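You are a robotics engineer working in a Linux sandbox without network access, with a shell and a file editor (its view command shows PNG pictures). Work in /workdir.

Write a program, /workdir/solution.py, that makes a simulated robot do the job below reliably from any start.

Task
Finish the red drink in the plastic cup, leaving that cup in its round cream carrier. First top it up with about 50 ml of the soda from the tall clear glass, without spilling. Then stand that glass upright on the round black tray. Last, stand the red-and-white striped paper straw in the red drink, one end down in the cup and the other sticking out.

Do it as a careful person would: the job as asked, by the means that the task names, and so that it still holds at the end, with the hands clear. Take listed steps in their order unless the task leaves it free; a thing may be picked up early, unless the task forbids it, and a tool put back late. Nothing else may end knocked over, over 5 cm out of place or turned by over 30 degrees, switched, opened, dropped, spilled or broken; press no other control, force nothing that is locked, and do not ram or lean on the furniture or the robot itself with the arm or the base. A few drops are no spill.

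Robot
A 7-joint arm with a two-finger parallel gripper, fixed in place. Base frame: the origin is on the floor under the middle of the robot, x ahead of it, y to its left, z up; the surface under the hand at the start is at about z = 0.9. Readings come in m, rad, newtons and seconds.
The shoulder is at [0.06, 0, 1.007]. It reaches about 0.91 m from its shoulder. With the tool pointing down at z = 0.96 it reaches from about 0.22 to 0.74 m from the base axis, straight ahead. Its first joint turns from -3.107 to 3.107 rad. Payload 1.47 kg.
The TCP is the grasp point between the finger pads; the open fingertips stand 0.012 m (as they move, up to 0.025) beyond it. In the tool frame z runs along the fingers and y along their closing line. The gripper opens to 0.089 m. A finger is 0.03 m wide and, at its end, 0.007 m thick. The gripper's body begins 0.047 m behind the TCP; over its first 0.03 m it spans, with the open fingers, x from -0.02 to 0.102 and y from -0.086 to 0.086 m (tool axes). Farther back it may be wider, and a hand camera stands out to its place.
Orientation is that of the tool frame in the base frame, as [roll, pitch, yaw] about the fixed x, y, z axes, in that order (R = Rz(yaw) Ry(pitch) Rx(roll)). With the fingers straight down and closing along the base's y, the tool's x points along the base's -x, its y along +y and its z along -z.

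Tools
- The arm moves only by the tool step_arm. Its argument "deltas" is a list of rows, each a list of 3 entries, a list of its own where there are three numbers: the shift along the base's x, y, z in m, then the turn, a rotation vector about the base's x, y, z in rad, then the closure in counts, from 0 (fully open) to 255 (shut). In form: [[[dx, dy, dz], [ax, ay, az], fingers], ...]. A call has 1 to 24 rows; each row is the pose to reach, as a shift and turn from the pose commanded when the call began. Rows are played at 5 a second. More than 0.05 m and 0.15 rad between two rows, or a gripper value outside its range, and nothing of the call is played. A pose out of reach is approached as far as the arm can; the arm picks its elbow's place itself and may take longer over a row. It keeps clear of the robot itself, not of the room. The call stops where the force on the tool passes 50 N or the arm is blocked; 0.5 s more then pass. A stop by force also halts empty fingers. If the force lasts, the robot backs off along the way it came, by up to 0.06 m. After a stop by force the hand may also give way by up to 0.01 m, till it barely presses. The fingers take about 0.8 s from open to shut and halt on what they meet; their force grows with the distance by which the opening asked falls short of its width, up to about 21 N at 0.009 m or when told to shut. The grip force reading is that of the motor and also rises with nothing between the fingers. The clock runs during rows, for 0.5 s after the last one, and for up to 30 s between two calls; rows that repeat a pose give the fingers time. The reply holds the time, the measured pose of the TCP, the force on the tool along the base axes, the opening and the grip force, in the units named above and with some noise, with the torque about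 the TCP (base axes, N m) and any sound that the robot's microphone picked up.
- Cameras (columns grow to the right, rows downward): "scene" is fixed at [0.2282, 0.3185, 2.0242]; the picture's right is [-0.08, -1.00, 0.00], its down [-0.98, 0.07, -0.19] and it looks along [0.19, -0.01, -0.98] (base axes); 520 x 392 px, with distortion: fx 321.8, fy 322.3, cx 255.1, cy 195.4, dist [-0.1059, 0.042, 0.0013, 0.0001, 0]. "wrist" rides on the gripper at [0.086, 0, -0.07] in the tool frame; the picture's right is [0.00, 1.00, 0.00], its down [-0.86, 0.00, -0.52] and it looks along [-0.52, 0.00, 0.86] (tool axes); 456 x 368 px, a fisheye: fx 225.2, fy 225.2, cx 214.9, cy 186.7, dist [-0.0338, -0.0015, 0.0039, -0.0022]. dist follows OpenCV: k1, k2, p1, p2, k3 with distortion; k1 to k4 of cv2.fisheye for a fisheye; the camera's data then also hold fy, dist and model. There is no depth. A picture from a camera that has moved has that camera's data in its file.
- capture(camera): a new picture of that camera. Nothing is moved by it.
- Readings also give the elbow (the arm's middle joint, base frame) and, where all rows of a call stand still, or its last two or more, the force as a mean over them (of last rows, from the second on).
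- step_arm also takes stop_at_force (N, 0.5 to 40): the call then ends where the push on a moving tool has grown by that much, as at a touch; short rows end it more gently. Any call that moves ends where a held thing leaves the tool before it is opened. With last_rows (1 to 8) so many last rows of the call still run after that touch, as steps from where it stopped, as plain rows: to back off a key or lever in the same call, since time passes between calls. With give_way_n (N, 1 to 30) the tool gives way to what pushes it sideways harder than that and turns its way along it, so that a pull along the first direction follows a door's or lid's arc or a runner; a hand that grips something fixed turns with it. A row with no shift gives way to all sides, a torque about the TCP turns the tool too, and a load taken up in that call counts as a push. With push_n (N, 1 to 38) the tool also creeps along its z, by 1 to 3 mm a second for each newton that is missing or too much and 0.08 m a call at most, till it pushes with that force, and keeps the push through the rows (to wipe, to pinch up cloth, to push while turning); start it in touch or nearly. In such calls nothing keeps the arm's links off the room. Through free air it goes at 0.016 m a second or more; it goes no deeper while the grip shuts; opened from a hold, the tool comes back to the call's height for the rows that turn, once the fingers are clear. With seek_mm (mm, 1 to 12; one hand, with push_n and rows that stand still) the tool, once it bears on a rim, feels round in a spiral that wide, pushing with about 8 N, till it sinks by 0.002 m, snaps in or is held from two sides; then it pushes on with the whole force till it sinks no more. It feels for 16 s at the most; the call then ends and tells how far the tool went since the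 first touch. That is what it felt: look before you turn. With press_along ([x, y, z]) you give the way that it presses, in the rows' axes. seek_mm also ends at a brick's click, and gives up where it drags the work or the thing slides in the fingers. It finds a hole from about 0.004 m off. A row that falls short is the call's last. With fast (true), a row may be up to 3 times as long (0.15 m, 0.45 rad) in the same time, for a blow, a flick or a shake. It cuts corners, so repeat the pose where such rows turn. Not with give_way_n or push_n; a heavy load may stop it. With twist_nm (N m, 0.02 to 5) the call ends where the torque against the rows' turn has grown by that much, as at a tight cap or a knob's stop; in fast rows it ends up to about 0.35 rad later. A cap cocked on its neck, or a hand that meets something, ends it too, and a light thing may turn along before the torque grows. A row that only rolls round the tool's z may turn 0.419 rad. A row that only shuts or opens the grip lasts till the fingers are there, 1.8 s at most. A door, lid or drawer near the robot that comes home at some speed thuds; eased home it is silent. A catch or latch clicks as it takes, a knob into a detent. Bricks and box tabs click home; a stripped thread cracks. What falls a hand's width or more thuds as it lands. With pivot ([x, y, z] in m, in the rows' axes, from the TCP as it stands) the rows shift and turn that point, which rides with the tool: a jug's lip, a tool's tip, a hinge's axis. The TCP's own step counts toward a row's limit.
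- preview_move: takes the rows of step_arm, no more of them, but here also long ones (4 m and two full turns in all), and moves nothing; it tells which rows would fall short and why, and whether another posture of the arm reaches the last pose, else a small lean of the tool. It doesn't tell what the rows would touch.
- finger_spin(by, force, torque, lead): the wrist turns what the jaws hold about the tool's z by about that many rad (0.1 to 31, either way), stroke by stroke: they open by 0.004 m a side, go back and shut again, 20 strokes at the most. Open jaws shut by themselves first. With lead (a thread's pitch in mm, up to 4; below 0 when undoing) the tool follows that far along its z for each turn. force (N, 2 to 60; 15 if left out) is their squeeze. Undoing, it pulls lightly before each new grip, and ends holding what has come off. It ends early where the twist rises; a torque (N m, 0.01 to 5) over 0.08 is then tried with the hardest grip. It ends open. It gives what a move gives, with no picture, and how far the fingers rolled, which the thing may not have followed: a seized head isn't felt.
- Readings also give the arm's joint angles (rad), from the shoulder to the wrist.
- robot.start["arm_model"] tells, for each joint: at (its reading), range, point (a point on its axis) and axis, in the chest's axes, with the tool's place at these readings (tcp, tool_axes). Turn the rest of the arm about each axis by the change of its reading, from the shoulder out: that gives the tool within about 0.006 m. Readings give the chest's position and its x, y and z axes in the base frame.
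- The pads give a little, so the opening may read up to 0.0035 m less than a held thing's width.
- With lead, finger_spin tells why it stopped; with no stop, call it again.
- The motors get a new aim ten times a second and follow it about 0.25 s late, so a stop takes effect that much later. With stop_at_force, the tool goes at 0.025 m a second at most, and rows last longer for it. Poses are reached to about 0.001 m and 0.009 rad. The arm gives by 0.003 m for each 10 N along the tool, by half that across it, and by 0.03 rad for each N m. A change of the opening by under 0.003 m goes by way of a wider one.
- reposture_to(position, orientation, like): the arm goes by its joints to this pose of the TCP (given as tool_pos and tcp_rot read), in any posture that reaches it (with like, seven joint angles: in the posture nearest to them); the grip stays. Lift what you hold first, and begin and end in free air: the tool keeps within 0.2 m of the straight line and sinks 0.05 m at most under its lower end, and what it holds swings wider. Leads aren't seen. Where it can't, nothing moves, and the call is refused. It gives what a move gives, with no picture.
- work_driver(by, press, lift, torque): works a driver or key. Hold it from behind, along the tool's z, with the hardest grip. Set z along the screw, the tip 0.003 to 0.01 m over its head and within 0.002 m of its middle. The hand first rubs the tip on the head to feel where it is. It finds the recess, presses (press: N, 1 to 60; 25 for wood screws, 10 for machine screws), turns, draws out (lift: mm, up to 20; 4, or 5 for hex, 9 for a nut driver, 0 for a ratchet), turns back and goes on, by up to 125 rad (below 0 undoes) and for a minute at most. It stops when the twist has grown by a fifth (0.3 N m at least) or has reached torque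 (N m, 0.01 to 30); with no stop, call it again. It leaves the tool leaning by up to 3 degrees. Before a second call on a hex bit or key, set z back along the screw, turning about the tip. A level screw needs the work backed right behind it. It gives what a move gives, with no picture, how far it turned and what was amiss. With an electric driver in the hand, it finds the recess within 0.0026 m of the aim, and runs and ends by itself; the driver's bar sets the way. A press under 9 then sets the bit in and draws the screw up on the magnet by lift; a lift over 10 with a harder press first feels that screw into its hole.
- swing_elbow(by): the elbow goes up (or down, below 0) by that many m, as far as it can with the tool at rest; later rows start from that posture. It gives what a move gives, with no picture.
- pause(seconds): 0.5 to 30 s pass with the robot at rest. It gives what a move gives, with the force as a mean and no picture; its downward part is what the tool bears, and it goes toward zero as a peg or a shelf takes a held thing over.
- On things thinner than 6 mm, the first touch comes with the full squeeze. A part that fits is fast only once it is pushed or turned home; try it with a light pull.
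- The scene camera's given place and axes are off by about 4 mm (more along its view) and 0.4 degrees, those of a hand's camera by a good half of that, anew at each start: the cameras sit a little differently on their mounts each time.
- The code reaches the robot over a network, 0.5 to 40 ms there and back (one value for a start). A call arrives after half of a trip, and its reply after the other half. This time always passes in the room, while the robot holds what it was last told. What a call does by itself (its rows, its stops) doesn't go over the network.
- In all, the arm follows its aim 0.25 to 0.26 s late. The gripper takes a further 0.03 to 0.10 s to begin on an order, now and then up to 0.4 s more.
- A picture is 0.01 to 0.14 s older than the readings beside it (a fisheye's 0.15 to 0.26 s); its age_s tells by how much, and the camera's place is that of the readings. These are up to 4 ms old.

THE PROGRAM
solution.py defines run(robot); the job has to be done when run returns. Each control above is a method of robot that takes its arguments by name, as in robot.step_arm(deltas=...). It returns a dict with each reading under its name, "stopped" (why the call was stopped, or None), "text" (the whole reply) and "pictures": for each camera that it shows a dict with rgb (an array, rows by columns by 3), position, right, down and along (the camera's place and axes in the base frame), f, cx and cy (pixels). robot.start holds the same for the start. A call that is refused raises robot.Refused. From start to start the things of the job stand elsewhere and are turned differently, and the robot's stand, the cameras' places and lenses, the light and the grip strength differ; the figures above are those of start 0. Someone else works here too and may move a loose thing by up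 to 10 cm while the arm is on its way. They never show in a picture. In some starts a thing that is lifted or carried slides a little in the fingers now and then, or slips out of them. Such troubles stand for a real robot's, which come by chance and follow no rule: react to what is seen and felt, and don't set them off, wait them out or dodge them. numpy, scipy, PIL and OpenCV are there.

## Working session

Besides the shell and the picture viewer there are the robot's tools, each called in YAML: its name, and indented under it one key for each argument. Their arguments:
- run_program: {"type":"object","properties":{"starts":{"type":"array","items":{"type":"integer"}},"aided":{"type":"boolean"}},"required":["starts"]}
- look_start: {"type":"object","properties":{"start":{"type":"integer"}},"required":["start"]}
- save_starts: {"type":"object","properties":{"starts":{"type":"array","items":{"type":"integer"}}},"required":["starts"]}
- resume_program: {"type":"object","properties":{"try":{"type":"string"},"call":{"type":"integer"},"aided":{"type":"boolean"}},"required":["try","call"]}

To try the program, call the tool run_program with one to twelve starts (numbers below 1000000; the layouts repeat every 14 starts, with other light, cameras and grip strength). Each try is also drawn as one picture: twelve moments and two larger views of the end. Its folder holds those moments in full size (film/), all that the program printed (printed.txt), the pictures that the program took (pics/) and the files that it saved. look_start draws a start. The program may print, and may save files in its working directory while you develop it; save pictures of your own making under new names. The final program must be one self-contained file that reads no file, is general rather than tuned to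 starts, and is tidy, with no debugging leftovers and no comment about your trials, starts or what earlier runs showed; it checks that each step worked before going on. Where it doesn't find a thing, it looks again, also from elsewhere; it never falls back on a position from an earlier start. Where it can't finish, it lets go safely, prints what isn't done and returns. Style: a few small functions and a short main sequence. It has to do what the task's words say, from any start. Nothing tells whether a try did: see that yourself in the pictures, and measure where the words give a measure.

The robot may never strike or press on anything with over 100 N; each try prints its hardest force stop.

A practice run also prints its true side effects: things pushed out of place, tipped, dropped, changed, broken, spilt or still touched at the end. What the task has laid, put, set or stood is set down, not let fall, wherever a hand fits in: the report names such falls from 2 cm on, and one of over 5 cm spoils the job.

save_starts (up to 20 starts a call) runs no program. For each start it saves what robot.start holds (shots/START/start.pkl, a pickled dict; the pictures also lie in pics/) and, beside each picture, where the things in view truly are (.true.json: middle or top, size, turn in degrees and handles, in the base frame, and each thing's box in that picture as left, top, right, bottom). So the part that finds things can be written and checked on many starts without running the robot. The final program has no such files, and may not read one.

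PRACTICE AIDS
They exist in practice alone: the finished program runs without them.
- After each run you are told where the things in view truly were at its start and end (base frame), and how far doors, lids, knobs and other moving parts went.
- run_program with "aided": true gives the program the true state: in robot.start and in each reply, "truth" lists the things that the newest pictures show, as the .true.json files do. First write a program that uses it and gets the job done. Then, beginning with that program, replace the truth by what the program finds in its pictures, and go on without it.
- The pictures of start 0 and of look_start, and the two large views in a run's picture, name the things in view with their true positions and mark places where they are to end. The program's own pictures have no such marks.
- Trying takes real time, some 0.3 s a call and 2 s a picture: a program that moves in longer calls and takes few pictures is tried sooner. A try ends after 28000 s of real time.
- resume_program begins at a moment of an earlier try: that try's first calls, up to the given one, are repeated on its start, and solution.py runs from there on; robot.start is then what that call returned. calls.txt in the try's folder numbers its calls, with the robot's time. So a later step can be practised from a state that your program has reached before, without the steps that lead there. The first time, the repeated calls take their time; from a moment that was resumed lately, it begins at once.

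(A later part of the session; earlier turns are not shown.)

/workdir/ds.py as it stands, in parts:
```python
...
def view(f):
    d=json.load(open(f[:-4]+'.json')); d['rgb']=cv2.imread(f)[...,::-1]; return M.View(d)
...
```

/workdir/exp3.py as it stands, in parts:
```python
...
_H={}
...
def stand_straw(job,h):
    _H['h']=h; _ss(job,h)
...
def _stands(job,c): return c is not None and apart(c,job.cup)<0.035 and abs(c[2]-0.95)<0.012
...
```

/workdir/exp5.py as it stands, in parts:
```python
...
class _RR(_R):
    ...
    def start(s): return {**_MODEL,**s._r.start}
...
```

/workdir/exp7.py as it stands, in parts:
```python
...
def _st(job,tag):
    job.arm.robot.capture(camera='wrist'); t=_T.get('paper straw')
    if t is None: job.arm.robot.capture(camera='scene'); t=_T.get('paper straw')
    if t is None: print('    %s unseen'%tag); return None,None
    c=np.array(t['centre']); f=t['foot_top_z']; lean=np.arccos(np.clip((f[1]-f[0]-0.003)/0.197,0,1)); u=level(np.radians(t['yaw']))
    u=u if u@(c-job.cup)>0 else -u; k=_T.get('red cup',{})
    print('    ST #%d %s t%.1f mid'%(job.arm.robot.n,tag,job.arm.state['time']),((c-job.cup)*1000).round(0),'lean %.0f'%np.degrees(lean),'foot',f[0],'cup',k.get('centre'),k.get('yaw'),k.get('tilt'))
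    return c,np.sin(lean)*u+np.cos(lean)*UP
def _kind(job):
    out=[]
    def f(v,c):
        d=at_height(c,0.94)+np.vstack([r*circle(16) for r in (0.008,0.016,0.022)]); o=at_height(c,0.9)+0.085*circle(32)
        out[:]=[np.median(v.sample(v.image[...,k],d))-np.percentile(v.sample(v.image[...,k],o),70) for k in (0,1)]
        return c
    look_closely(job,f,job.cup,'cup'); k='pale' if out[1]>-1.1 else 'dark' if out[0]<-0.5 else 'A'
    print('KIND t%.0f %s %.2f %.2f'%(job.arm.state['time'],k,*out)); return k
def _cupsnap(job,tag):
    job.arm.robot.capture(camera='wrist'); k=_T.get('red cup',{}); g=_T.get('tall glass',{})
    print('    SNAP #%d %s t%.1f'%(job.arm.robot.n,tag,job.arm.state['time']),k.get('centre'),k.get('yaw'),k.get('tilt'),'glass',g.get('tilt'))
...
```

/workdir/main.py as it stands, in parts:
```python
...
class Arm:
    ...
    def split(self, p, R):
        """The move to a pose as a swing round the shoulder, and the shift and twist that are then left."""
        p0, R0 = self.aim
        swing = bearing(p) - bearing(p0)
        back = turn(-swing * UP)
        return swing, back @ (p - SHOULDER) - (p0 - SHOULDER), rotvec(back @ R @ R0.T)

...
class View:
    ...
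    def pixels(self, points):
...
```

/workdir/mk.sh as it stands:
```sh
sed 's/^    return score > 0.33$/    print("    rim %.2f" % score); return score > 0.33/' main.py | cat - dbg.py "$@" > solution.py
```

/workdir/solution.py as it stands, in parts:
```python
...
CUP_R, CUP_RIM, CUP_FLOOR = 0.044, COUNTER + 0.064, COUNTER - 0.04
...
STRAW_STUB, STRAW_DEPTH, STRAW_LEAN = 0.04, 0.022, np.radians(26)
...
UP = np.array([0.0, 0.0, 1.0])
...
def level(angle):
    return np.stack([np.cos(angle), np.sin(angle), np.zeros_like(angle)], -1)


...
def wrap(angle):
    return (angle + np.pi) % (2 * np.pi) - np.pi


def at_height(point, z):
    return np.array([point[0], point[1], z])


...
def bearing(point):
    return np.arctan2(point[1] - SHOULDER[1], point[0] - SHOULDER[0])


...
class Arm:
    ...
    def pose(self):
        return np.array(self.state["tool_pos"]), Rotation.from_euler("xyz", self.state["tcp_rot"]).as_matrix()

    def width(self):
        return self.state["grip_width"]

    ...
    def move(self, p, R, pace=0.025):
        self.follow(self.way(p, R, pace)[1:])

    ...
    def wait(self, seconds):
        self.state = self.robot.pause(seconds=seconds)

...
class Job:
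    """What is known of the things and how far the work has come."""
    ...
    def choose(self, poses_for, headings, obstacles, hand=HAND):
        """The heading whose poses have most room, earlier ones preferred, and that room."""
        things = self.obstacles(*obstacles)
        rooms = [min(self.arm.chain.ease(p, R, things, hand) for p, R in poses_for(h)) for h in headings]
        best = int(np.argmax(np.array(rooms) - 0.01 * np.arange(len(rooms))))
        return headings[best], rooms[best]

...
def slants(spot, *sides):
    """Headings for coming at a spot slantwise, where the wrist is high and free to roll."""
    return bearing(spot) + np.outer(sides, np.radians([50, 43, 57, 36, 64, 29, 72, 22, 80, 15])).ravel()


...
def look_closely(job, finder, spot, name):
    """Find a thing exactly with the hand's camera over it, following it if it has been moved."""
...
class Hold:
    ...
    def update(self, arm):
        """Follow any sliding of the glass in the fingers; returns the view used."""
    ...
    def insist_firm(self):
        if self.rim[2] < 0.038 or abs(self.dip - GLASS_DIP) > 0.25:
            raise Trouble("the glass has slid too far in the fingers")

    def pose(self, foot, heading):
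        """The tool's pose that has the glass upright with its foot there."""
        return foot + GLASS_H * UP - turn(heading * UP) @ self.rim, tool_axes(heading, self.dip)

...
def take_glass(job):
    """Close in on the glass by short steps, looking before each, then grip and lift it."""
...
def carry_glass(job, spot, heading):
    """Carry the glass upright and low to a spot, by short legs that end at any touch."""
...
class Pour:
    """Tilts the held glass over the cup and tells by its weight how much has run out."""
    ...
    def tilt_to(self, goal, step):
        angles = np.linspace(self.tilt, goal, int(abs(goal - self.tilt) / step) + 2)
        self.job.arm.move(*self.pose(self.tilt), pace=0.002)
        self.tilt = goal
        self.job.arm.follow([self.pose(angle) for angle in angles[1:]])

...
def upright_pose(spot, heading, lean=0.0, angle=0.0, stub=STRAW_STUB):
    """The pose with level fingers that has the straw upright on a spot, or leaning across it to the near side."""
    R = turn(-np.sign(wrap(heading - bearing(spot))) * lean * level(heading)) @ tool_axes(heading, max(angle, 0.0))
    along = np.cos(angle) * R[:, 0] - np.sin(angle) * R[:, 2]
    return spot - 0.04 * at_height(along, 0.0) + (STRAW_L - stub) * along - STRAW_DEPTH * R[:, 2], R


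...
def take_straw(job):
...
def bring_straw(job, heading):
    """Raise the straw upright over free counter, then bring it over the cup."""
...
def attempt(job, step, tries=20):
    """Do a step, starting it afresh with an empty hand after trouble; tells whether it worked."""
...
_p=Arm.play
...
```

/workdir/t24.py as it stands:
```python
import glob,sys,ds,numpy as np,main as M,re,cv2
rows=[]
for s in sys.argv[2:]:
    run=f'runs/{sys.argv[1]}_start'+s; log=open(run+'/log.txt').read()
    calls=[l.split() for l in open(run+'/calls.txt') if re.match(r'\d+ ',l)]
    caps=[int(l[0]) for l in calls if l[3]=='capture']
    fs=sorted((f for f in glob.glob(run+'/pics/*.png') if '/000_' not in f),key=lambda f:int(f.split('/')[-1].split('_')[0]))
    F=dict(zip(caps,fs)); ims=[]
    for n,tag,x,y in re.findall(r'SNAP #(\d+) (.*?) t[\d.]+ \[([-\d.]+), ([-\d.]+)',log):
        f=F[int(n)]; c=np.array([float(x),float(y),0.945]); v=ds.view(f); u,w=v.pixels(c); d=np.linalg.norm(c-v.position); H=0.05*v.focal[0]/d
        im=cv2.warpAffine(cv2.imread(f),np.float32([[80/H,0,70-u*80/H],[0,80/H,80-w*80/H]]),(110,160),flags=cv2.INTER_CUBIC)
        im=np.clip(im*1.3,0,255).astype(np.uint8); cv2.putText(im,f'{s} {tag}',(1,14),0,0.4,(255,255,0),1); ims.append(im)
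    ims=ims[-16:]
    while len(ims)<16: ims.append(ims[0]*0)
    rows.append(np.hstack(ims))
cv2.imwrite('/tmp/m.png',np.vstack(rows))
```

run_program:
  starts: [101,102,107,108,13,3,17,18,27,4,105,111]
  aided: true

```text
start 101: the program ran to its end; ended at 189 s after 99 calls; force stops 0; side effects: glass is still touched; picture: runs/022_start101/film.png
truly, at the start (base frame, m): tall glass middle [0.711, 0.459, 0.975], turned -79.0 degrees; red cup middle [0.709, 0.133, 0.911], turned -44.0 degrees; tray top [0.255, 0.582, 0.905], turned 37.0 degrees; paper straw middle [0.502, 0.248, 0.903], turned 128.0 degrees
truly, at the end (base frame, m): tall glass middle [0.606, 0.189, 1.009], turned -102.0 degrees; red cup middle [0.709, 0.133, 0.911], turned -44.0 degrees; tray top [0.255, 0.582, 0.905], turned 37.0 degrees; paper straw middle [0.502, 0.248, 0.903], turned 128.0 degrees; lane one cup carrier middle [0.708, 0.134, 0.836], slid to 0.587 (shut 0.0, open 0.587)
truly, parts that move: lane one cup carrier slides from 0 (shut) to 587 (open) mm: 587 at the start, 587 to 587 on the way, 587 at the end

start 102: the program ran to its end; ended at 180 s after 99 calls; force stops 0; side effects: glass is still touched; picture: runs/022_start102/film.png
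truly, at the start (base frame, m): tall glass middle [0.45, -0.096, 0.975], turned 94.0 degrees; red cup middle [0.545, -0.408, 0.911], turned -89.0 degrees; tray top [0.502, 0.219, 0.904], turned -83.0 degrees; paper straw middle [0.325, -0.093, 0.903], turned -128.0 degrees; round tray middle [0.502, 0.219, 0.912], turned -83.0 degrees
truly, at the end (base frame, m): tall glass middle [0.526, -0.294, 1.008], turned 62.0 degrees; red cup middle [0.545, -0.408, 0.911], turned -89.0 degrees; tray top [0.502, 0.219, 0.904], turned -83.0 degrees; paper straw middle [0.325, -0.093, 0.903], turned -128.0 degrees; lane one cup carrier middle [0.545, -0.406, 0.836], slid to 0.587 (shut 0.0, open 0.587)
truly, parts that move: lane one cup carrier slides from 0 (shut) to 587 (open) mm: 587 at the start, 587 to 587 on the way, 587 at the end; lane one key slides from 0 (shut) to 4 (open) mm: -0 at the start, -0 to -0 on the way, -0 at the end

start 107: the program ran to its end; ended at 188 s after 99 calls; force stops 0; side effects: glass is still touched; picture: runs/022_start107/film.png
truly, at the start (base frame, m): tall glass middle [0.462, 0.392, 0.975], turned 141.0 degrees; red cup middle [0.709, 0.133, 0.911], turned -44.0 degrees; tray top [0.113, 0.47, 0.904], turned -135.0 degrees; paper straw middle [0.332, 0.262, 0.903], turned 67.0 degrees
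truly, at the end (base frame, m): tall glass middle [0.608, 0.192, 1.009], turned 109.0 degrees; red cup middle [0.709, 0.133, 0.911], turned -44.0 degrees; tray top [0.113, 0.47, 0.904], turned -135.0 degrees; paper straw middle [0.332, 0.262, 0.903], turned 67.0 degrees; lane one cup carrier middle [0.708, 0.134, 0.836], slid to 0.587 (shut 0.0, open 0.587)
truly, parts that move: lane one cup carrier slides from 0 (shut) to 587 (open) mm: 587 at the start, 587 to 587 on the way, 587 at the end

start 108: the program ran to its end; ended at 172 s after 93 calls; force stops 0; side effects: glass is still touched; picture: runs/022_start108/film.png
truly, at the start (base frame, m): tall glass middle [0.411, -0.268, 0.975], turned 163.0 degrees; red cup middle [0.545, -0.458, 0.911], turned -89.0 degrees; tray top [0.675, 0.162, 0.905], turned 160.0 degrees; paper straw middle [0.292, -0.11, 0.903], turned 59.0 degrees
truly, at the end (base frame, m): tall glass middle [0.532, -0.344, 1.01], turned 157.0 degrees; red cup middle [0.545, -0.458, 0.911], turned -89.0 degrees; tray top [0.675, 0.162, 0.905], turned 160.0 degrees; paper straw middle [0.292, -0.11, 0.903], turned 59.0 degrees; lane one cup carrier middle [0.545, -0.456, 0.836], slid to 0.587 (shut 0.0, open 0.587)
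truly, parts that move: lane one cup carrier slides from 0 (shut) to 587 (open) mm: 587 at the start, 587 to 587 on the way, 587 at the end

start 13: the program ran to its end; ended at 181 s after 95 calls; force stops 0; side effects: glass is still touched; picture: runs/022_start13/film.png
truly, at the start (base frame, m): tall glass middle [0.538, 0.387, 0.975], turned -94.0 degrees; red cup middle [0.709, 0.133, 0.911], turned -44.0 degrees; tray top [0.146, 0.465, 0.904], turned 36.0 degrees; paper straw middle [0.389, 0.255, 0.903], turned 56.0 degrees; round tray middle [0.146, 0.465, 0.912], turned 36.0 degrees
truly, at the end (base frame, m): tall glass middle [0.606, 0.189, 1.01], turned -120.0 degrees; red cup middle [0.709, 0.133, 0.911], turned -44.0 degrees; tray top [0.146, 0.465, 0.904], turned 36.0 degrees; paper straw middle [0.389, 0.255, 0.903], turned 56.0 degrees; lane one cup carrier middle [0.708, 0.134, 0.836], slid to 0.587 (shut 0.0, open 0.587)
truly, parts that move: lane one cup carrier slides from 0 (shut) to 587 (open) mm: 587 at the start, 587 to 587 on the way, 587 at the end

start 3: the program ran to its end; ended at 190 s after 99 calls; force stops 0; side effects: glass is still touched; picture: runs/022_start3/film.png
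truly, at the start (base frame, m): tall glass middle [0.711, 0.459, 0.975], turned -79.0 degrees; red cup middle [0.709, 0.133, 0.911], turned -44.0 degrees; tray top [0.255, 0.582, 0.905], turned 37.0 degrees; paper straw middle [0.502, 0.248, 0.903], turned 128.0 degrees
truly, at the end (base frame, m): tall glass middle [0.605, 0.189, 1.009], turned -102.0 degrees; red cup middle [0.709, 0.133, 0.911], turned -44.0 degrees; tray top [0.255, 0.582, 0.905], turned 37.0 degrees; paper straw middle [0.502, 0.248, 0.903], turned 128.0 degrees; lane one cup carrier middle [0.708, 0.134, 0.836], slid to 0.587 (shut 0.0, open 0.587)
truly, parts that move: lane one cup carrier slides from 0 (shut) to 587 (open) mm: 587 at the start, 587 to 587 on the way, 587 at the end

start 17: the program ran to its end; ended at 186 s after 99 calls; force stops 0; side effects: glass is still touched; picture: runs/022_start17/film.png
truly, at the start (base frame, m): tall glass middle [0.71, 0.459, 0.975], turned -79.0 degrees; red cup middle [0.709, 0.133, 0.911], turned -44.0 degrees; tray top [0.255, 0.582, 0.905], turned 37.0 degrees; paper straw middle [0.502, 0.248, 0.903], turned 128.0 degrees
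truly, at the end (base frame, m): tall glass middle [0.604, 0.189, 1.01], turned -102.0 degrees; red cup middle [0.709, 0.133, 0.911], turned -44.0 degrees; tray top [0.255, 0.582, 0.905], turned 37.0 degrees; paper straw middle [0.502, 0.248, 0.903], turned 128.0 degrees; lane one cup carrier middle [0.708, 0.134, 0.836], slid to 0.587 (shut 0.0, open 0.587)
truly, parts that move: lane one cup carrier slides from 0 (shut) to 587 (open) mm: 587 at the start, 587 to 587 on the way, 587 at the end

start 18: the program ran to its end; ended at 181 s after 96 calls; force stops 0; side effects: glass is still touched; picture: runs/022_start18/film.png
truly, at the start (base frame, m): tall glass middle [0.45, -0.096, 0.975], turned 94.0 degrees; red cup middle [0.545, -0.408, 0.911], turned -89.0 degrees; tray top [0.502, 0.219, 0.904], turned -83.0 degrees; paper straw middle [0.325, -0.093, 0.903], turned -128.0 degrees
truly, at the end (base frame, m): tall glass middle [0.525, -0.29, 1.01], turned 69.0 degrees; red cup middle [0.545, -0.408, 0.911], turned -89.0 degrees; tray top [0.502, 0.219, 0.904], turned -83.0 degrees; paper straw middle [0.325, -0.093, 0.903], turned -128.0 degrees; lane one cup carrier middle [0.545, -0.406, 0.836], slid to 0.587 (shut 0.0, open 0.587)
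truly, parts that move: lane one cup carrier slides from 0 (shut) to 587 (open) mm: 587 at the start, 587 to 587 on the way, 587 at the end

start 27: the program ran to its end; ended at 232 s after 133 calls; force stops 0; side effects: glass is still touched; picture: runs/022_start27/film.png
truly, at the start (base frame, m): tall glass middle [0.538, 0.387, 0.975], turned -94.0 degrees; red cup middle [0.709, 0.133, 0.911], turned -44.0 degrees; tray top [0.146, 0.465, 0.904], turned 36.0 degrees; paper straw middle [0.389, 0.255, 0.903], turned 56.0 degrees; round tray middle [0.146, 0.465, 0.912], turned 36.0 degrees
truly, at the end (base frame, m): tall glass middle [0.606, 0.192, 1.006], turned -118.0 degrees; red cup middle [0.709, 0.133, 0.911], turned -44.0 degrees; tray top [0.146, 0.465, 0.904], turned 36.0 degrees; paper straw middle [0.389, 0.255, 0.903], turned 56.0 degrees; lane one cup carrier middle [0.708, 0.134, 0.836], slid to 0.587 (shut 0.0, open 0.587)
truly, parts that move: lane one cup carrier slides from 0 (shut) to 587 (open) mm: 587 at the start, 587 to 587 on the way, 587 at the end
_quick: the glass has not come up with the hand

start 4: the program ran to its end; ended at 182 s after 96 calls; force stops 0; side effects: glass is still touched; picture: runs/022_start4/film.png
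truly, at the start (base frame, m): tall glass middle [0.45, -0.096, 0.975], turned 94.0 degrees; red cup middle [0.545, -0.408, 0.911], turned -89.0 degrees; tray top [0.502, 0.219, 0.904], turned -83.0 degrees; paper straw middle [0.325, -0.093, 0.903], turned -128.0 degrees; round tray middle [0.502, 0.219, 0.912], turned -83.0 degrees
truly, at the end (base frame, m): tall glass middle [0.525, -0.293, 1.01], turned 68.0 degrees; red cup middle [0.545, -0.408, 0.911], turned -89.0 degrees; tray top [0.502, 0.219, 0.904], turned -83.0 degrees; paper straw middle [0.325, -0.093, 0.903], turned -128.0 degrees; lane one cup carrier middle [0.545, -0.406, 0.836], slid to 0.587 (shut 0.0, open 0.587)
truly, parts that move: lane one cup carrier slides from 0 (shut) to 587 (open) mm: 587 at the start, 587 to 587 on the way, 587 at the end; lane one key slides from 0 (shut) to 4 (open) mm: -0 at the start, -0 to -0 on the way, -0 at the end

start 105: the program ran to its end; ended at 170 s after 90 calls; force stops 0; side effects: glass is still touched; picture: runs/022_start105/film.png
truly, at the start (base frame, m): tall glass middle [0.595, 0.216, 0.975], turned 1.0 degrees; red cup middle [0.744, 0.097, 0.911], turned -44.0 degrees; tray top [0.295, 0.575, 0.905], turned 49.0 degrees; paper straw middle [0.41, 0.243, 0.903], turned -29.0 degrees; round tray middle [0.295, 0.575, 0.913], turned 49.0 degrees
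truly, at the end (base frame, m): tall glass middle [0.649, 0.158, 1.009], turned -14.0 degrees; red cup middle [0.744, 0.097, 0.911], turned -44.0 degrees; tray top [0.295, 0.575, 0.905], turned 49.0 degrees; paper straw middle [0.41, 0.243, 0.903], turned -29.0 degrees; lane one cup carrier middle [0.743, 0.098, 0.836], slid to 0.587 (shut 0.0, open 0.587)
truly, parts that move: lane one cup carrier slides from 0 (shut) to 587 (open) mm: 587 at the start, 587 to 587 on the way, 587 at the end

start 111: the program ran to its end; ended at 182 s after 95 calls; force stops 0; side effects: glass is still touched; picture: runs/022_start111/film.png
truly, at the start (base frame, m): tall glass middle [0.538, 0.387, 0.975], turned -94.0 degrees; red cup middle [0.709, 0.133, 0.911], turned -44.0 degrees; tray top [0.146, 0.465, 0.904], turned 36.0 degrees; paper straw middle [0.389, 0.255, 0.903], turned 56.0 degrees; round tray middle [0.146, 0.465, 0.912], turned 36.0 degrees
truly, at the end (base frame, m): tall glass middle [0.608, 0.19, 1.01], turned -121.0 degrees; red cup middle [0.709, 0.133, 0.911], turned -44.0 degrees; tray top [0.146, 0.465, 0.904], turned 36.0 degrees; paper straw middle [0.389, 0.255, 0.903], turned 56.0 degrees; lane one cup carrier middle [0.708, 0.134, 0.836], slid to 0.587 (shut 0.0, open 0.587)
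truly, parts that move: lane one cup carrier slides from 0 (shut) to 587 (open) mm: 587 at the start, 587 to 587 on the way, 587 at the end
```

```bash
cd /workdir; sed -i 's/ims=ims\[-16:\]/ims=ims[-NC:]/; s/while len(ims)<16/while len(ims)<NC/; s/^rows=\[\]/rows=[]; NC=18/; s/(110,160)/(104,130)/; s/0,70-u\*80\/H\],\[0,80\/H,80-w\*80\/H\]/0,70-u*66\/H],[0,66\/H,65-w*66\/H]/; s/\[\[80\/H/[[66\/H/' t24.py && python3 t24.py 022 101 102 107 108 13 3 17 18 27 4 105 111
```

```text
(no output)
```

View /tmp/m.png

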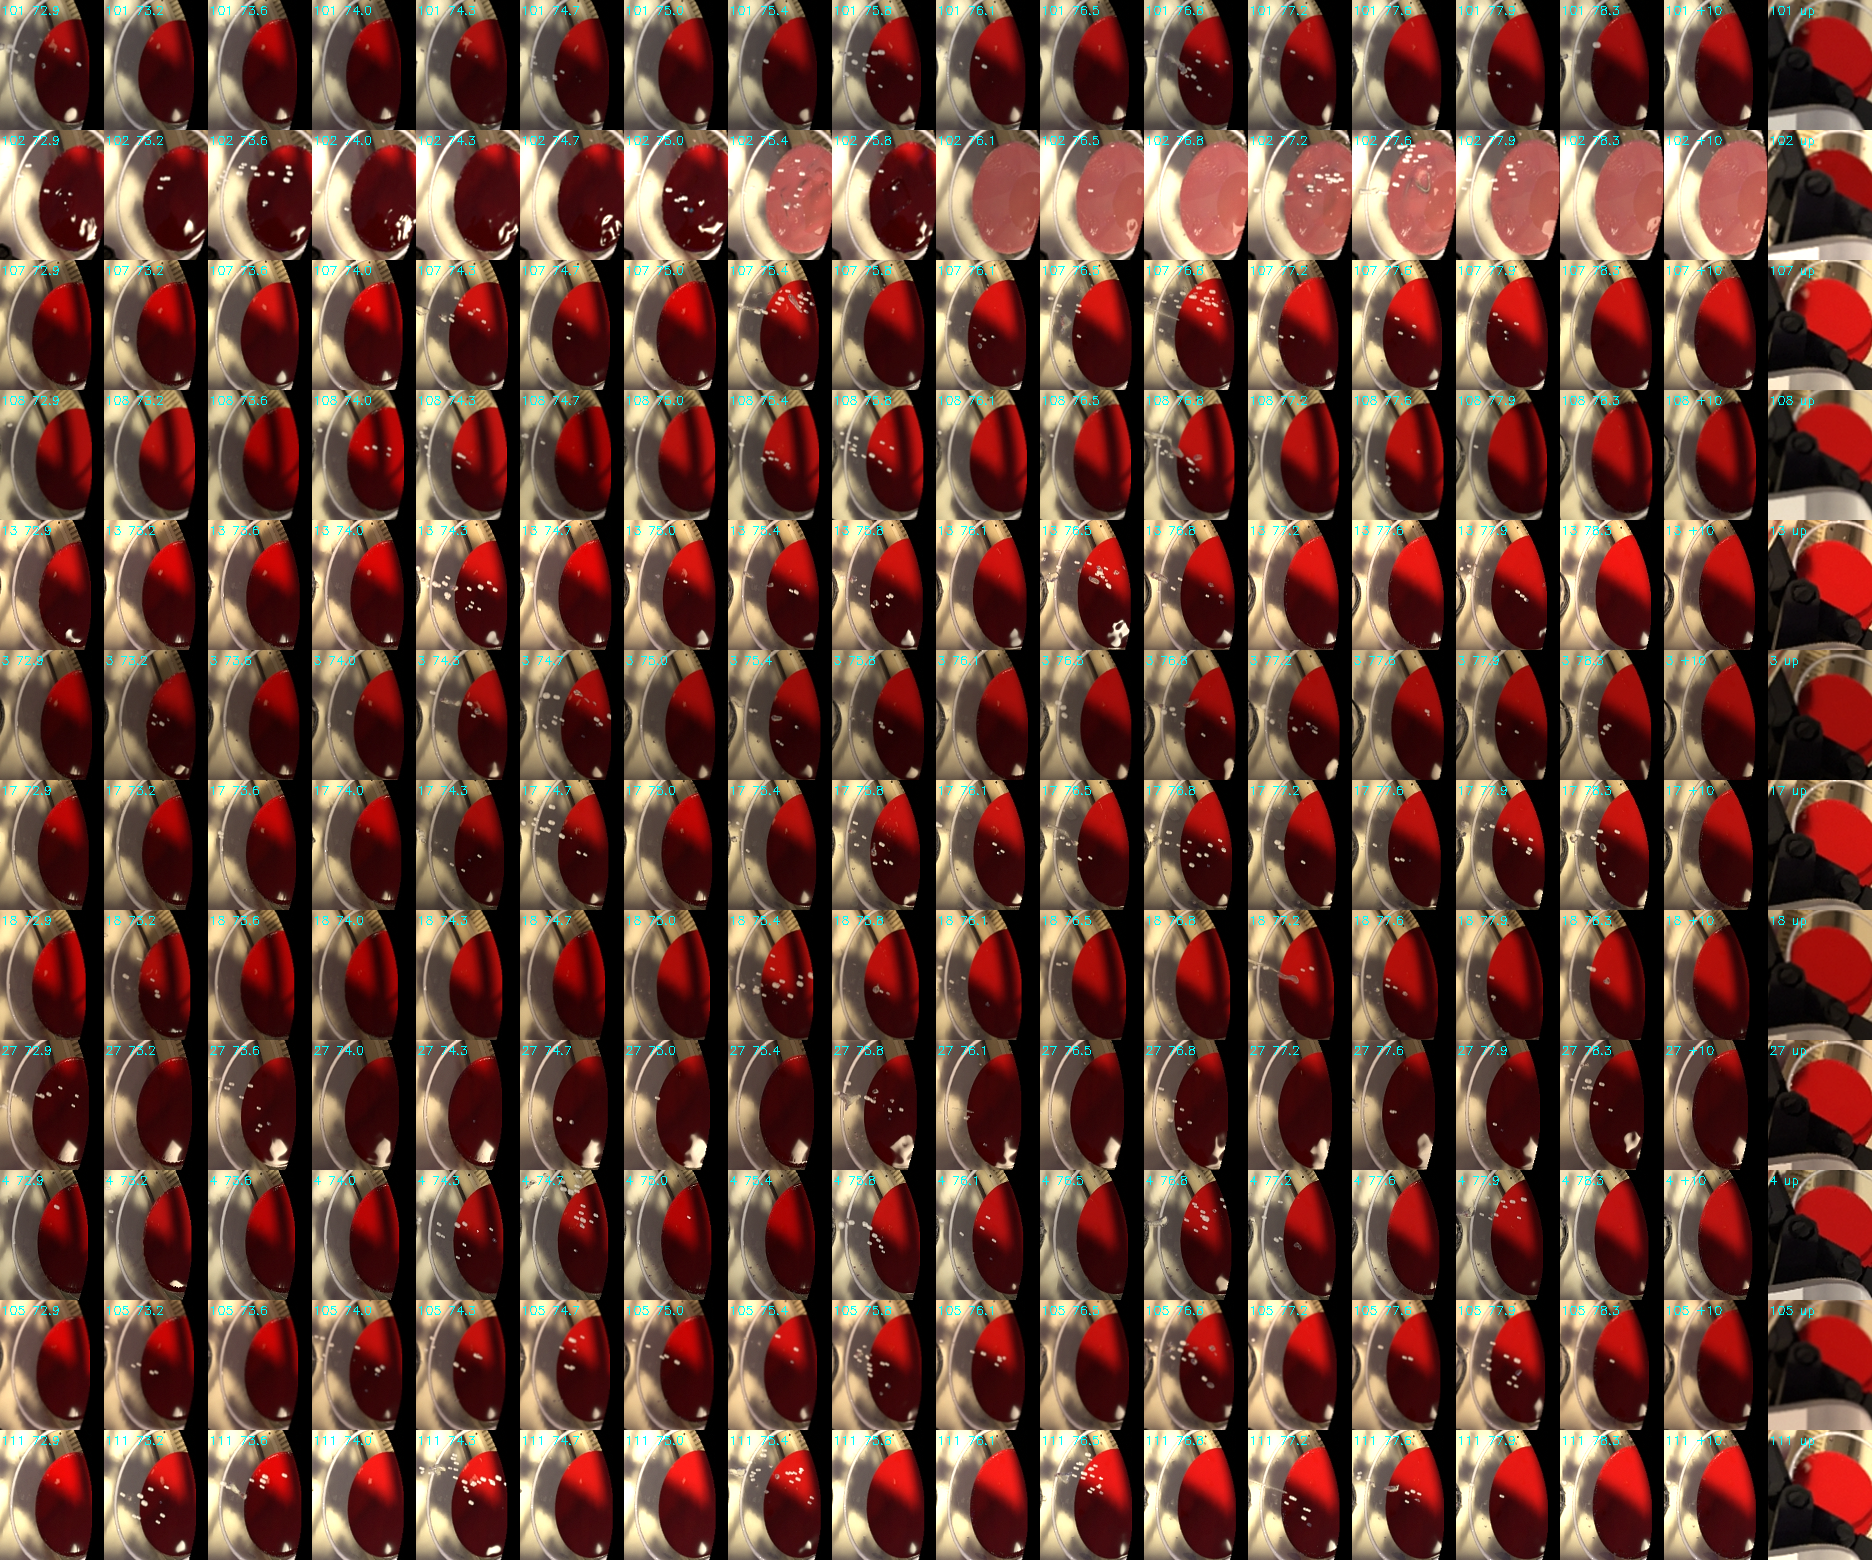

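```bash
cd /workdir && cut -c1-200 runs/022_start102/log.txt | sed -n 20,70p; echo; grep -h "SNAP" runs/022_start18/log.txt | head -4; grep "look#" runs/022_start18/log.txt | tail -2; grep "look#" runs/022_start27/log.txt | tail -3;  cat > t25.py <<'E'
import glob,sys,ds,numpy as np,main as M,re,cv2
ims=[]
for a in sys.argv[2:]:
    r,s,ks=a.split(':'); run=f'runs/{r}_start'+s; log=open(run+'/log.txt').read()
    calls=[l.split() for l in open(run+'/calls.txt') if re.match(r'\d+ ',l)]
    caps=[int(l[0]) for l in calls if l[3]=='capture']
    fs=sorted((f for f in glob.glob(run+'/pics/*.png') if '/000_' not in f),key=lambda f:int(f.split('/')[-1].split('_')[0]))
    F=dict(zip(caps,fs)); S=re.findall(r'SNAP #(\d+) (.*?) t[\d.]+ \[([-\d.]+), ([-\d.]+)',log)
    for k in map(int,ks.split(',')):
        n,tag,x,y=S[max(k,0)]; n=int(n)
        if k<0: n=caps[caps.index(n)+k]; tag='pre%d'%k
        f=F[n]; c=np.array([float(x),float(y),0.945]); v=ds.view(f); u,w=v.pixels(c); d=np.linalg.norm(c-v.position); H=0.05*v.focal[0]/d
        im=cv2.warpAffine(cv2.imread(f),np.float32([[150/H,0,190-u*150/H],[0,150/H,150-w*150/H]]),(260,300),flags=cv2.INTER_CUBIC)
        im=np.clip(im*1.5,0,255).astype(np.uint8); cv2.putText(im,f'{r} {s} {tag}',(1,14),0,0.5,(255,255,0),1); ims.append(im)
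c=int(sys.argv[1])
while len(ims)%c: ims.append(ims[0]*0)
cv2.imwrite('/tmp/m.png',np.vstack([np.hstack(ims[i:i+c]) for i in range(0,len(ims),c)]))
E
python3 t25.py 7 022:102:-2,-1,0,1,3,4,5 022:13:-1,0,1,2,4,10,11 022:4:-1,0,1,2,3,4,11 021:3:0,1,2,3,4,5,9 021:101:0,1,2,3,4,5,9
```

```text
    rim 0.84
 look#27 31.6 take_glass/glass_stands wrist p[0.4175, -0.1219, 0.9959] q[-1.2 -0.3  0.2  2.7  1.4  1.5 -2.4] w0.0887 glass[0.45, -0.096, 0.975]t0 straw[0.325, -0.093, 0.903]t0
    rim 0.91
 look#31 36.1 _quick/take_glass wrist p[0.4469, -0.0998, 0.9819] q[-1.1 -0.3  0.2  2.7  1.5  1.4 -2.4] w0.0617 glass[0.451, -0.097, 0.975]t0 straw[0.325, -0.093, 0.903]t0
    fit_rim -> [ 0.    -0.001 -0.001 -0.011] sc 0.32
 look#34 39.4 take_glass/update wrist p[0.4469, -0.1004, 1.0166] q[-1.1 -0.4  0.2  2.7  1.5  1.4 -2.3] w0.0621 glass[0.451, -0.097, 0.985]t1 straw[0.325, -0.093, 0.903]t0
    fit_rim -> [-0.    -0.    -0.026 -0.031] sc 0.34
    weigh 1 4.160
 look#38 44.3 carry_glass/update wrist p[0.4473, -0.0999, 1.0412] q[-1.1 -0.4  0.2  2.6  1.5  1.5 -2.2] w0.0621 glass[0.451, -0.097, 1.009]t0 straw[0.325, -0.093, 0.903]t0
    fit_rim -> [ 0.    -0.    -0.002 -0.015] sc 0.36
 look#41 49.7 carry_glass/update wrist p[0.4798, -0.1574, 1.0411] q[-1.1 -0.3  0.3  2.5  1.6  1.3 -2.2] w0.0621 glass[0.484, -0.155, 1.009]t1 straw[0.325, -0.093, 0.903]t0
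    fit_rim -> [ 0.    -0.001 -0.002 -0.017] sc 0.42
 look#44 55.4 carry_glass/update wrist p[0.5032, -0.2237, 1.0416] q[-1.1 -0.2  0.3  2.4  1.7  1.2 -2.2] w0.0621 glass[0.507, -0.222, 1.01]t1 straw[0.325, -0.093, 0.903]t0
    fit_rim -> [ 0.    -0.001 -0.002 -0.017] sc 0.42
 look#47 60.8 carry_glass/update wrist p[0.5171, -0.2961, 1.0416] q[-1.1 -0.   0.2  2.3  1.7  1.  -2.2] w0.0621 glass[0.521, -0.295, 1.01]t1 straw[0.325, -0.093, 0.903]t0
    fit_rim -> [ 0.    -0.001 -0.001  0.005] sc 0.42
 look#50 63.6 _quick/update wrist p[0.5213, -0.2955, 1.0418] q[-1.1 -0.   0.2  2.3  1.7  1.  -2.2] w0.0621 glass[0.526, -0.294, 1.01]t1 straw[0.325, -0.093, 0.903]t0
    fit_rim -> [ 0.    -0.001 -0.002 -0.005] sc 0.42
 look#53 69.8 _quick/update wrist p[0.5305, -0.3479, 1.0286] q[-1.2  0.3  0.2  2.   1.5  1.3 -1.3] w0.0621 glass[0.53, -0.321, 1.01]t55 straw[0.325, -0.093, 0.903]t0
    fit_rim -> [ 0.    -0.001 -0.001 -0.005] sc 0.37
 look#57 77.9 _quick/update wrist p[0.5309, -0.3507, 1.0348] q[-1.2  0.3  0.2  2.   1.5  1.4 -1. ] w0.0621 glass[0.53, -0.32, 1.024]t70 straw[0.325, -0.093, 0.903]t0
    fit_rim -> [-0.001 -0.     0.001 -0.001] sc 0.27
    SNAP #64 72.9 t106.7 [0.545, -0.408, 0.911] -89.0 0 glass 73
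    SNAP #66 73.2 t110.4 [0.545, -0.408, 0.911] -89.0 0 glass 73
    SNAP #68 73.6 t114.2 [0.545, -0.408, 0.911] -89.0 0 glass 74
    SNAP #70 74.0 t117.9 [0.545, -0.408, 0.911] -89.0 0 glass 74
    SNAP #72 74.3 t121.6 [0.545, -0.408, 0.911] -89.0 0 glass 75
    SNAP #74 74.7 t125.4 [0.545, -0.408, 0.911] -89.0 0 glass 75
    SNAP #76 75.0 t129.1 [0.545, -0.408, 0.911] -89.0 0 glass 75
    SNAP #78 75.4 t132.9 [0.545, -0.408, 0.911] -89.0 0 glass 76
    SNAP #80 75.8 t136.6 [0.545, -0.408, 0.911] -89.0 0 glass 76
    SNAP #82 76.1 t140.3 [0.545, -0.408, 0.911] -89.0 0 glass 76
    SNAP #84 76.5 t144.1 [0.545, -0.408, 0.911] -89.0 0 glass 76
    SNAP #86 76.8 t147.8 [0.545, -0.408, 0.911] -89.0 0 glass 77
    SNAP #88 77.2 t151.6 [0.545, -0.408, 0.911] -89.0 0 glass 77
    SNAP #90 77.6 t155.3 [0.545, -0.408, 0.911] -89.0 0 glass 77
    SNAP #92 77.9 t159.0 [0.545, -0.408, 0.911] -89.0 0 glass 78
    SNAP #94 78.3 t162.8 [0.545, -0.408, 0.911] -89.0 0 glass 78
    SNAP #96 +10 t173.3 [0.545, -0.408, 0.911] -89.0 0 glass 78
    SNAP #99 up t179.9 [0.545, -0.408, 0.911] -89.0 0 glass 1

    SNAP #61 72.9 t107.5 [0.545, -0.408, 0.911] -89.0 0 glass 72
    SNAP #63 73.2 t111.3 [0.545, -0.408, 0.911] -89.0 0 glass 73
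    SNAP #65 73.6 t115.0 [0.545, -0.408, 0.911] -89.0 0 glass 73
    SNAP #67 74.0 t118.8 [0.545, -0.408, 0.911] -89.0 0 glass 73
 look#50 69.5 _quick/update wrist p[0.5261, -0.3223, 1.0197] q[-1.2  0.2  0.2  2.1  1.6  1.3 -1.3] w0.0622 glass[0.53, -0.316, 1.016]t54 straw[0.325, -0.093, 0.903]t0
 look#54 77.8 _quick/update wrist p[0.5257, -0.3209, 1.0269] q[-1.2  0.3  0.2  2.1  1.6  1.4 -1.1] w0.0622 glass[0.53, -0.314, 1.024]t69 straw[0.325, -0.093, 0.903]t0
 look#84 112.5 _quick/update wrist p[0.6028, 0.1858, 1.0231] q[ 0.   0.1  0.   2.2  1.7  1.  -2.2] w0.0608 glass[0.606, 0.191, 1.009]t1 straw[0.389, 0.255, 0.903]t0
 look#87 119.3 _quick/update wrist p[0.6365, 0.1682, 1.028] q[-0.1  0.3 -0.   1.9  1.6  1.3 -1.3] w0.0608 glass[0.629, 0.178, 1.02]t55 straw[0.389, 0.255, 0.903]t0
 look#91 128.0 _quick/update wrist p[0.6363, 0.1674, 1.0339] q[-0.1  0.4 -0.   1.9  1.6  1.4 -1. ] w0.0608 glass[0.627, 0.178, 1.029]t70 straw[0.389, 0.255, 0.903]t0
```

View /tmp/m.png

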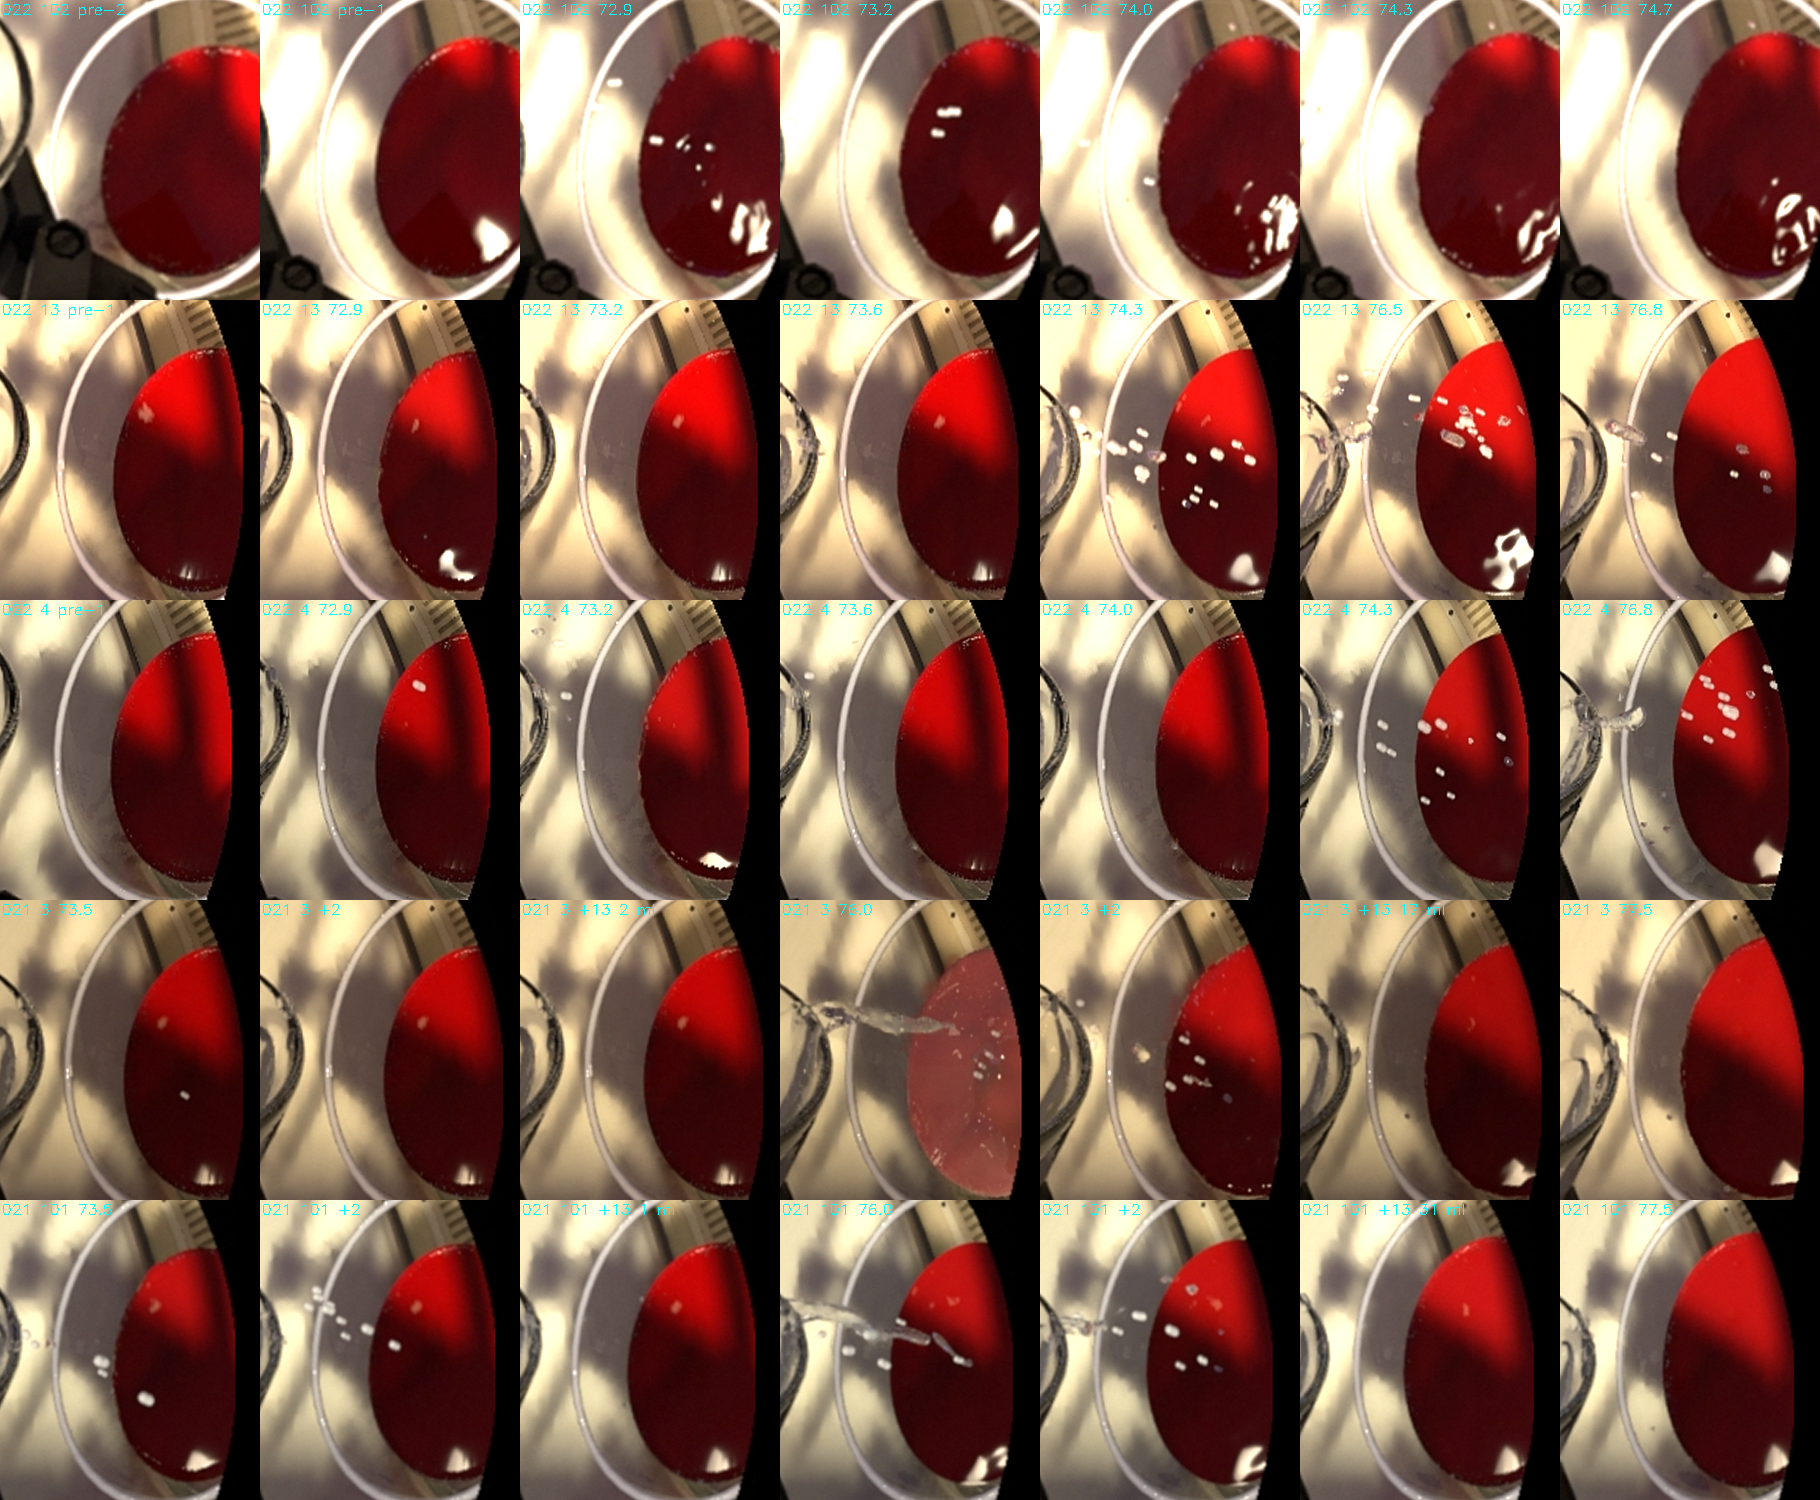

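```bash
cd /workdir
cat > exp9.py <<'E'


# ======== experiment: provoke the rough drink, then stir
def _quick(job):
    arm=job.arm; take_glass(job); pour=Pour(job); carry_glass(job,pour.pose(0)[0],pour.heading); arm.move(*pour.pose(0),pace=0.01)
    job.hold.update(arm); job.hold.insist_firm(); pour.tilt_to(np.radians(55),0.05); job.hold.update(arm); job.hold.insist_firm()
    try:
        pour.tilt_to(np.radians(70),0.02); pour.tilt_to(np.radians(74.7),0.004); pour.tilt_to(np.radians(77.8),0.0015); arm.wait(5); _cupsnap(job,'end')
    finally: pour.tilt_to(0.0,0.05)
    _cupsnap(job,'up'); job.hold.update(arm)
def _stir(job,h,style):
    arm=job.arm; over=upright_pose(at_height(job.cup,CUP_RIM+0.02),h,0,*job.pinch); arm.move(*over)
    p,R=upright_pose(at_height(job.cup,CUP_FLOOR+0.018),h,0.0,*job.pinch); arm.move(p,R,pace=0.015)
    n=np.arange(70); ramp=np.minimum(1,np.minimum(n+1,len(n)-1-n)/3)[:,None]
    if style==0: d=0.02*level(n*1.05)
    elif style==1: d=0.021*level(n*0.17)*np.sin(n*1.257)[:,None]+np.outer(0.012*(1-np.cos(n*0.6)),UP)
    else: d=0.02*level(1.2*np.cumsum(np.where((n//12)%2,1,-1)))
    P=[(p+x,R) for x in d*ramp]
    for i in range(0,70,24):
        arm.aim=arm.aim; _p(arm,P[i:i+24])
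        if i==24: _cupsnap(job,'stir')
    arm.move(p,R); arm.move(*over,pace=0.012); arm.wait(6)
def _run(robot):
    job=Job(robot); arm=job.arm; attempt(job,survey); job.cup=look_closely(job,find_cup,job.cup,'cup')
    style=int(round(robot.start['tool_pos'][0]*1e4))%3; print('style',style)
    if not attempt(job,_quick,3) or not attempt(job,glass_to_tray,3): return
    poses=lambda h:[upright_pose(at_height(job.cup,z),h,lean) for z,lean in ((CUP_RIM+0.02,0.0),(CUP_FLOOR,STRAW_LEAN))]
    h=_H['h']=job.choose(poses,slants(job.cup,1,-1),["tray","glass"])[0]
    k=_kind(job)
    if k=='A': return
    def fetch(job): take_straw(job); bring_straw(job,h)
    if not attempt(job,fetch,4): return
    for i in range(3):
        _stir(job,h,(style+i)%3); job.side=1 if wrap(h-bearing(job.cup))>0 else -1; k=_kind(job)
        if k=='A' or arm.width()<0.003: break
    arm.move(*upright_pose(at_height(job.cup,CUP_RIM+0.02),h,0,*job.pinch))
    end=at_height(job.cup,CUP_FLOOR+0.02); stand_straw(job,h); arm.wait(2); c,d=_st(job,'after'); print('RELEASE',k,'stands' if _stands(job,c) else 'TOPPLED')
E
./mk.sh exp3.py exp7.py exp9.py && python3 -c "import ast;ast.parse(open('solution.py').read())"
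```

```text
(no output)
```

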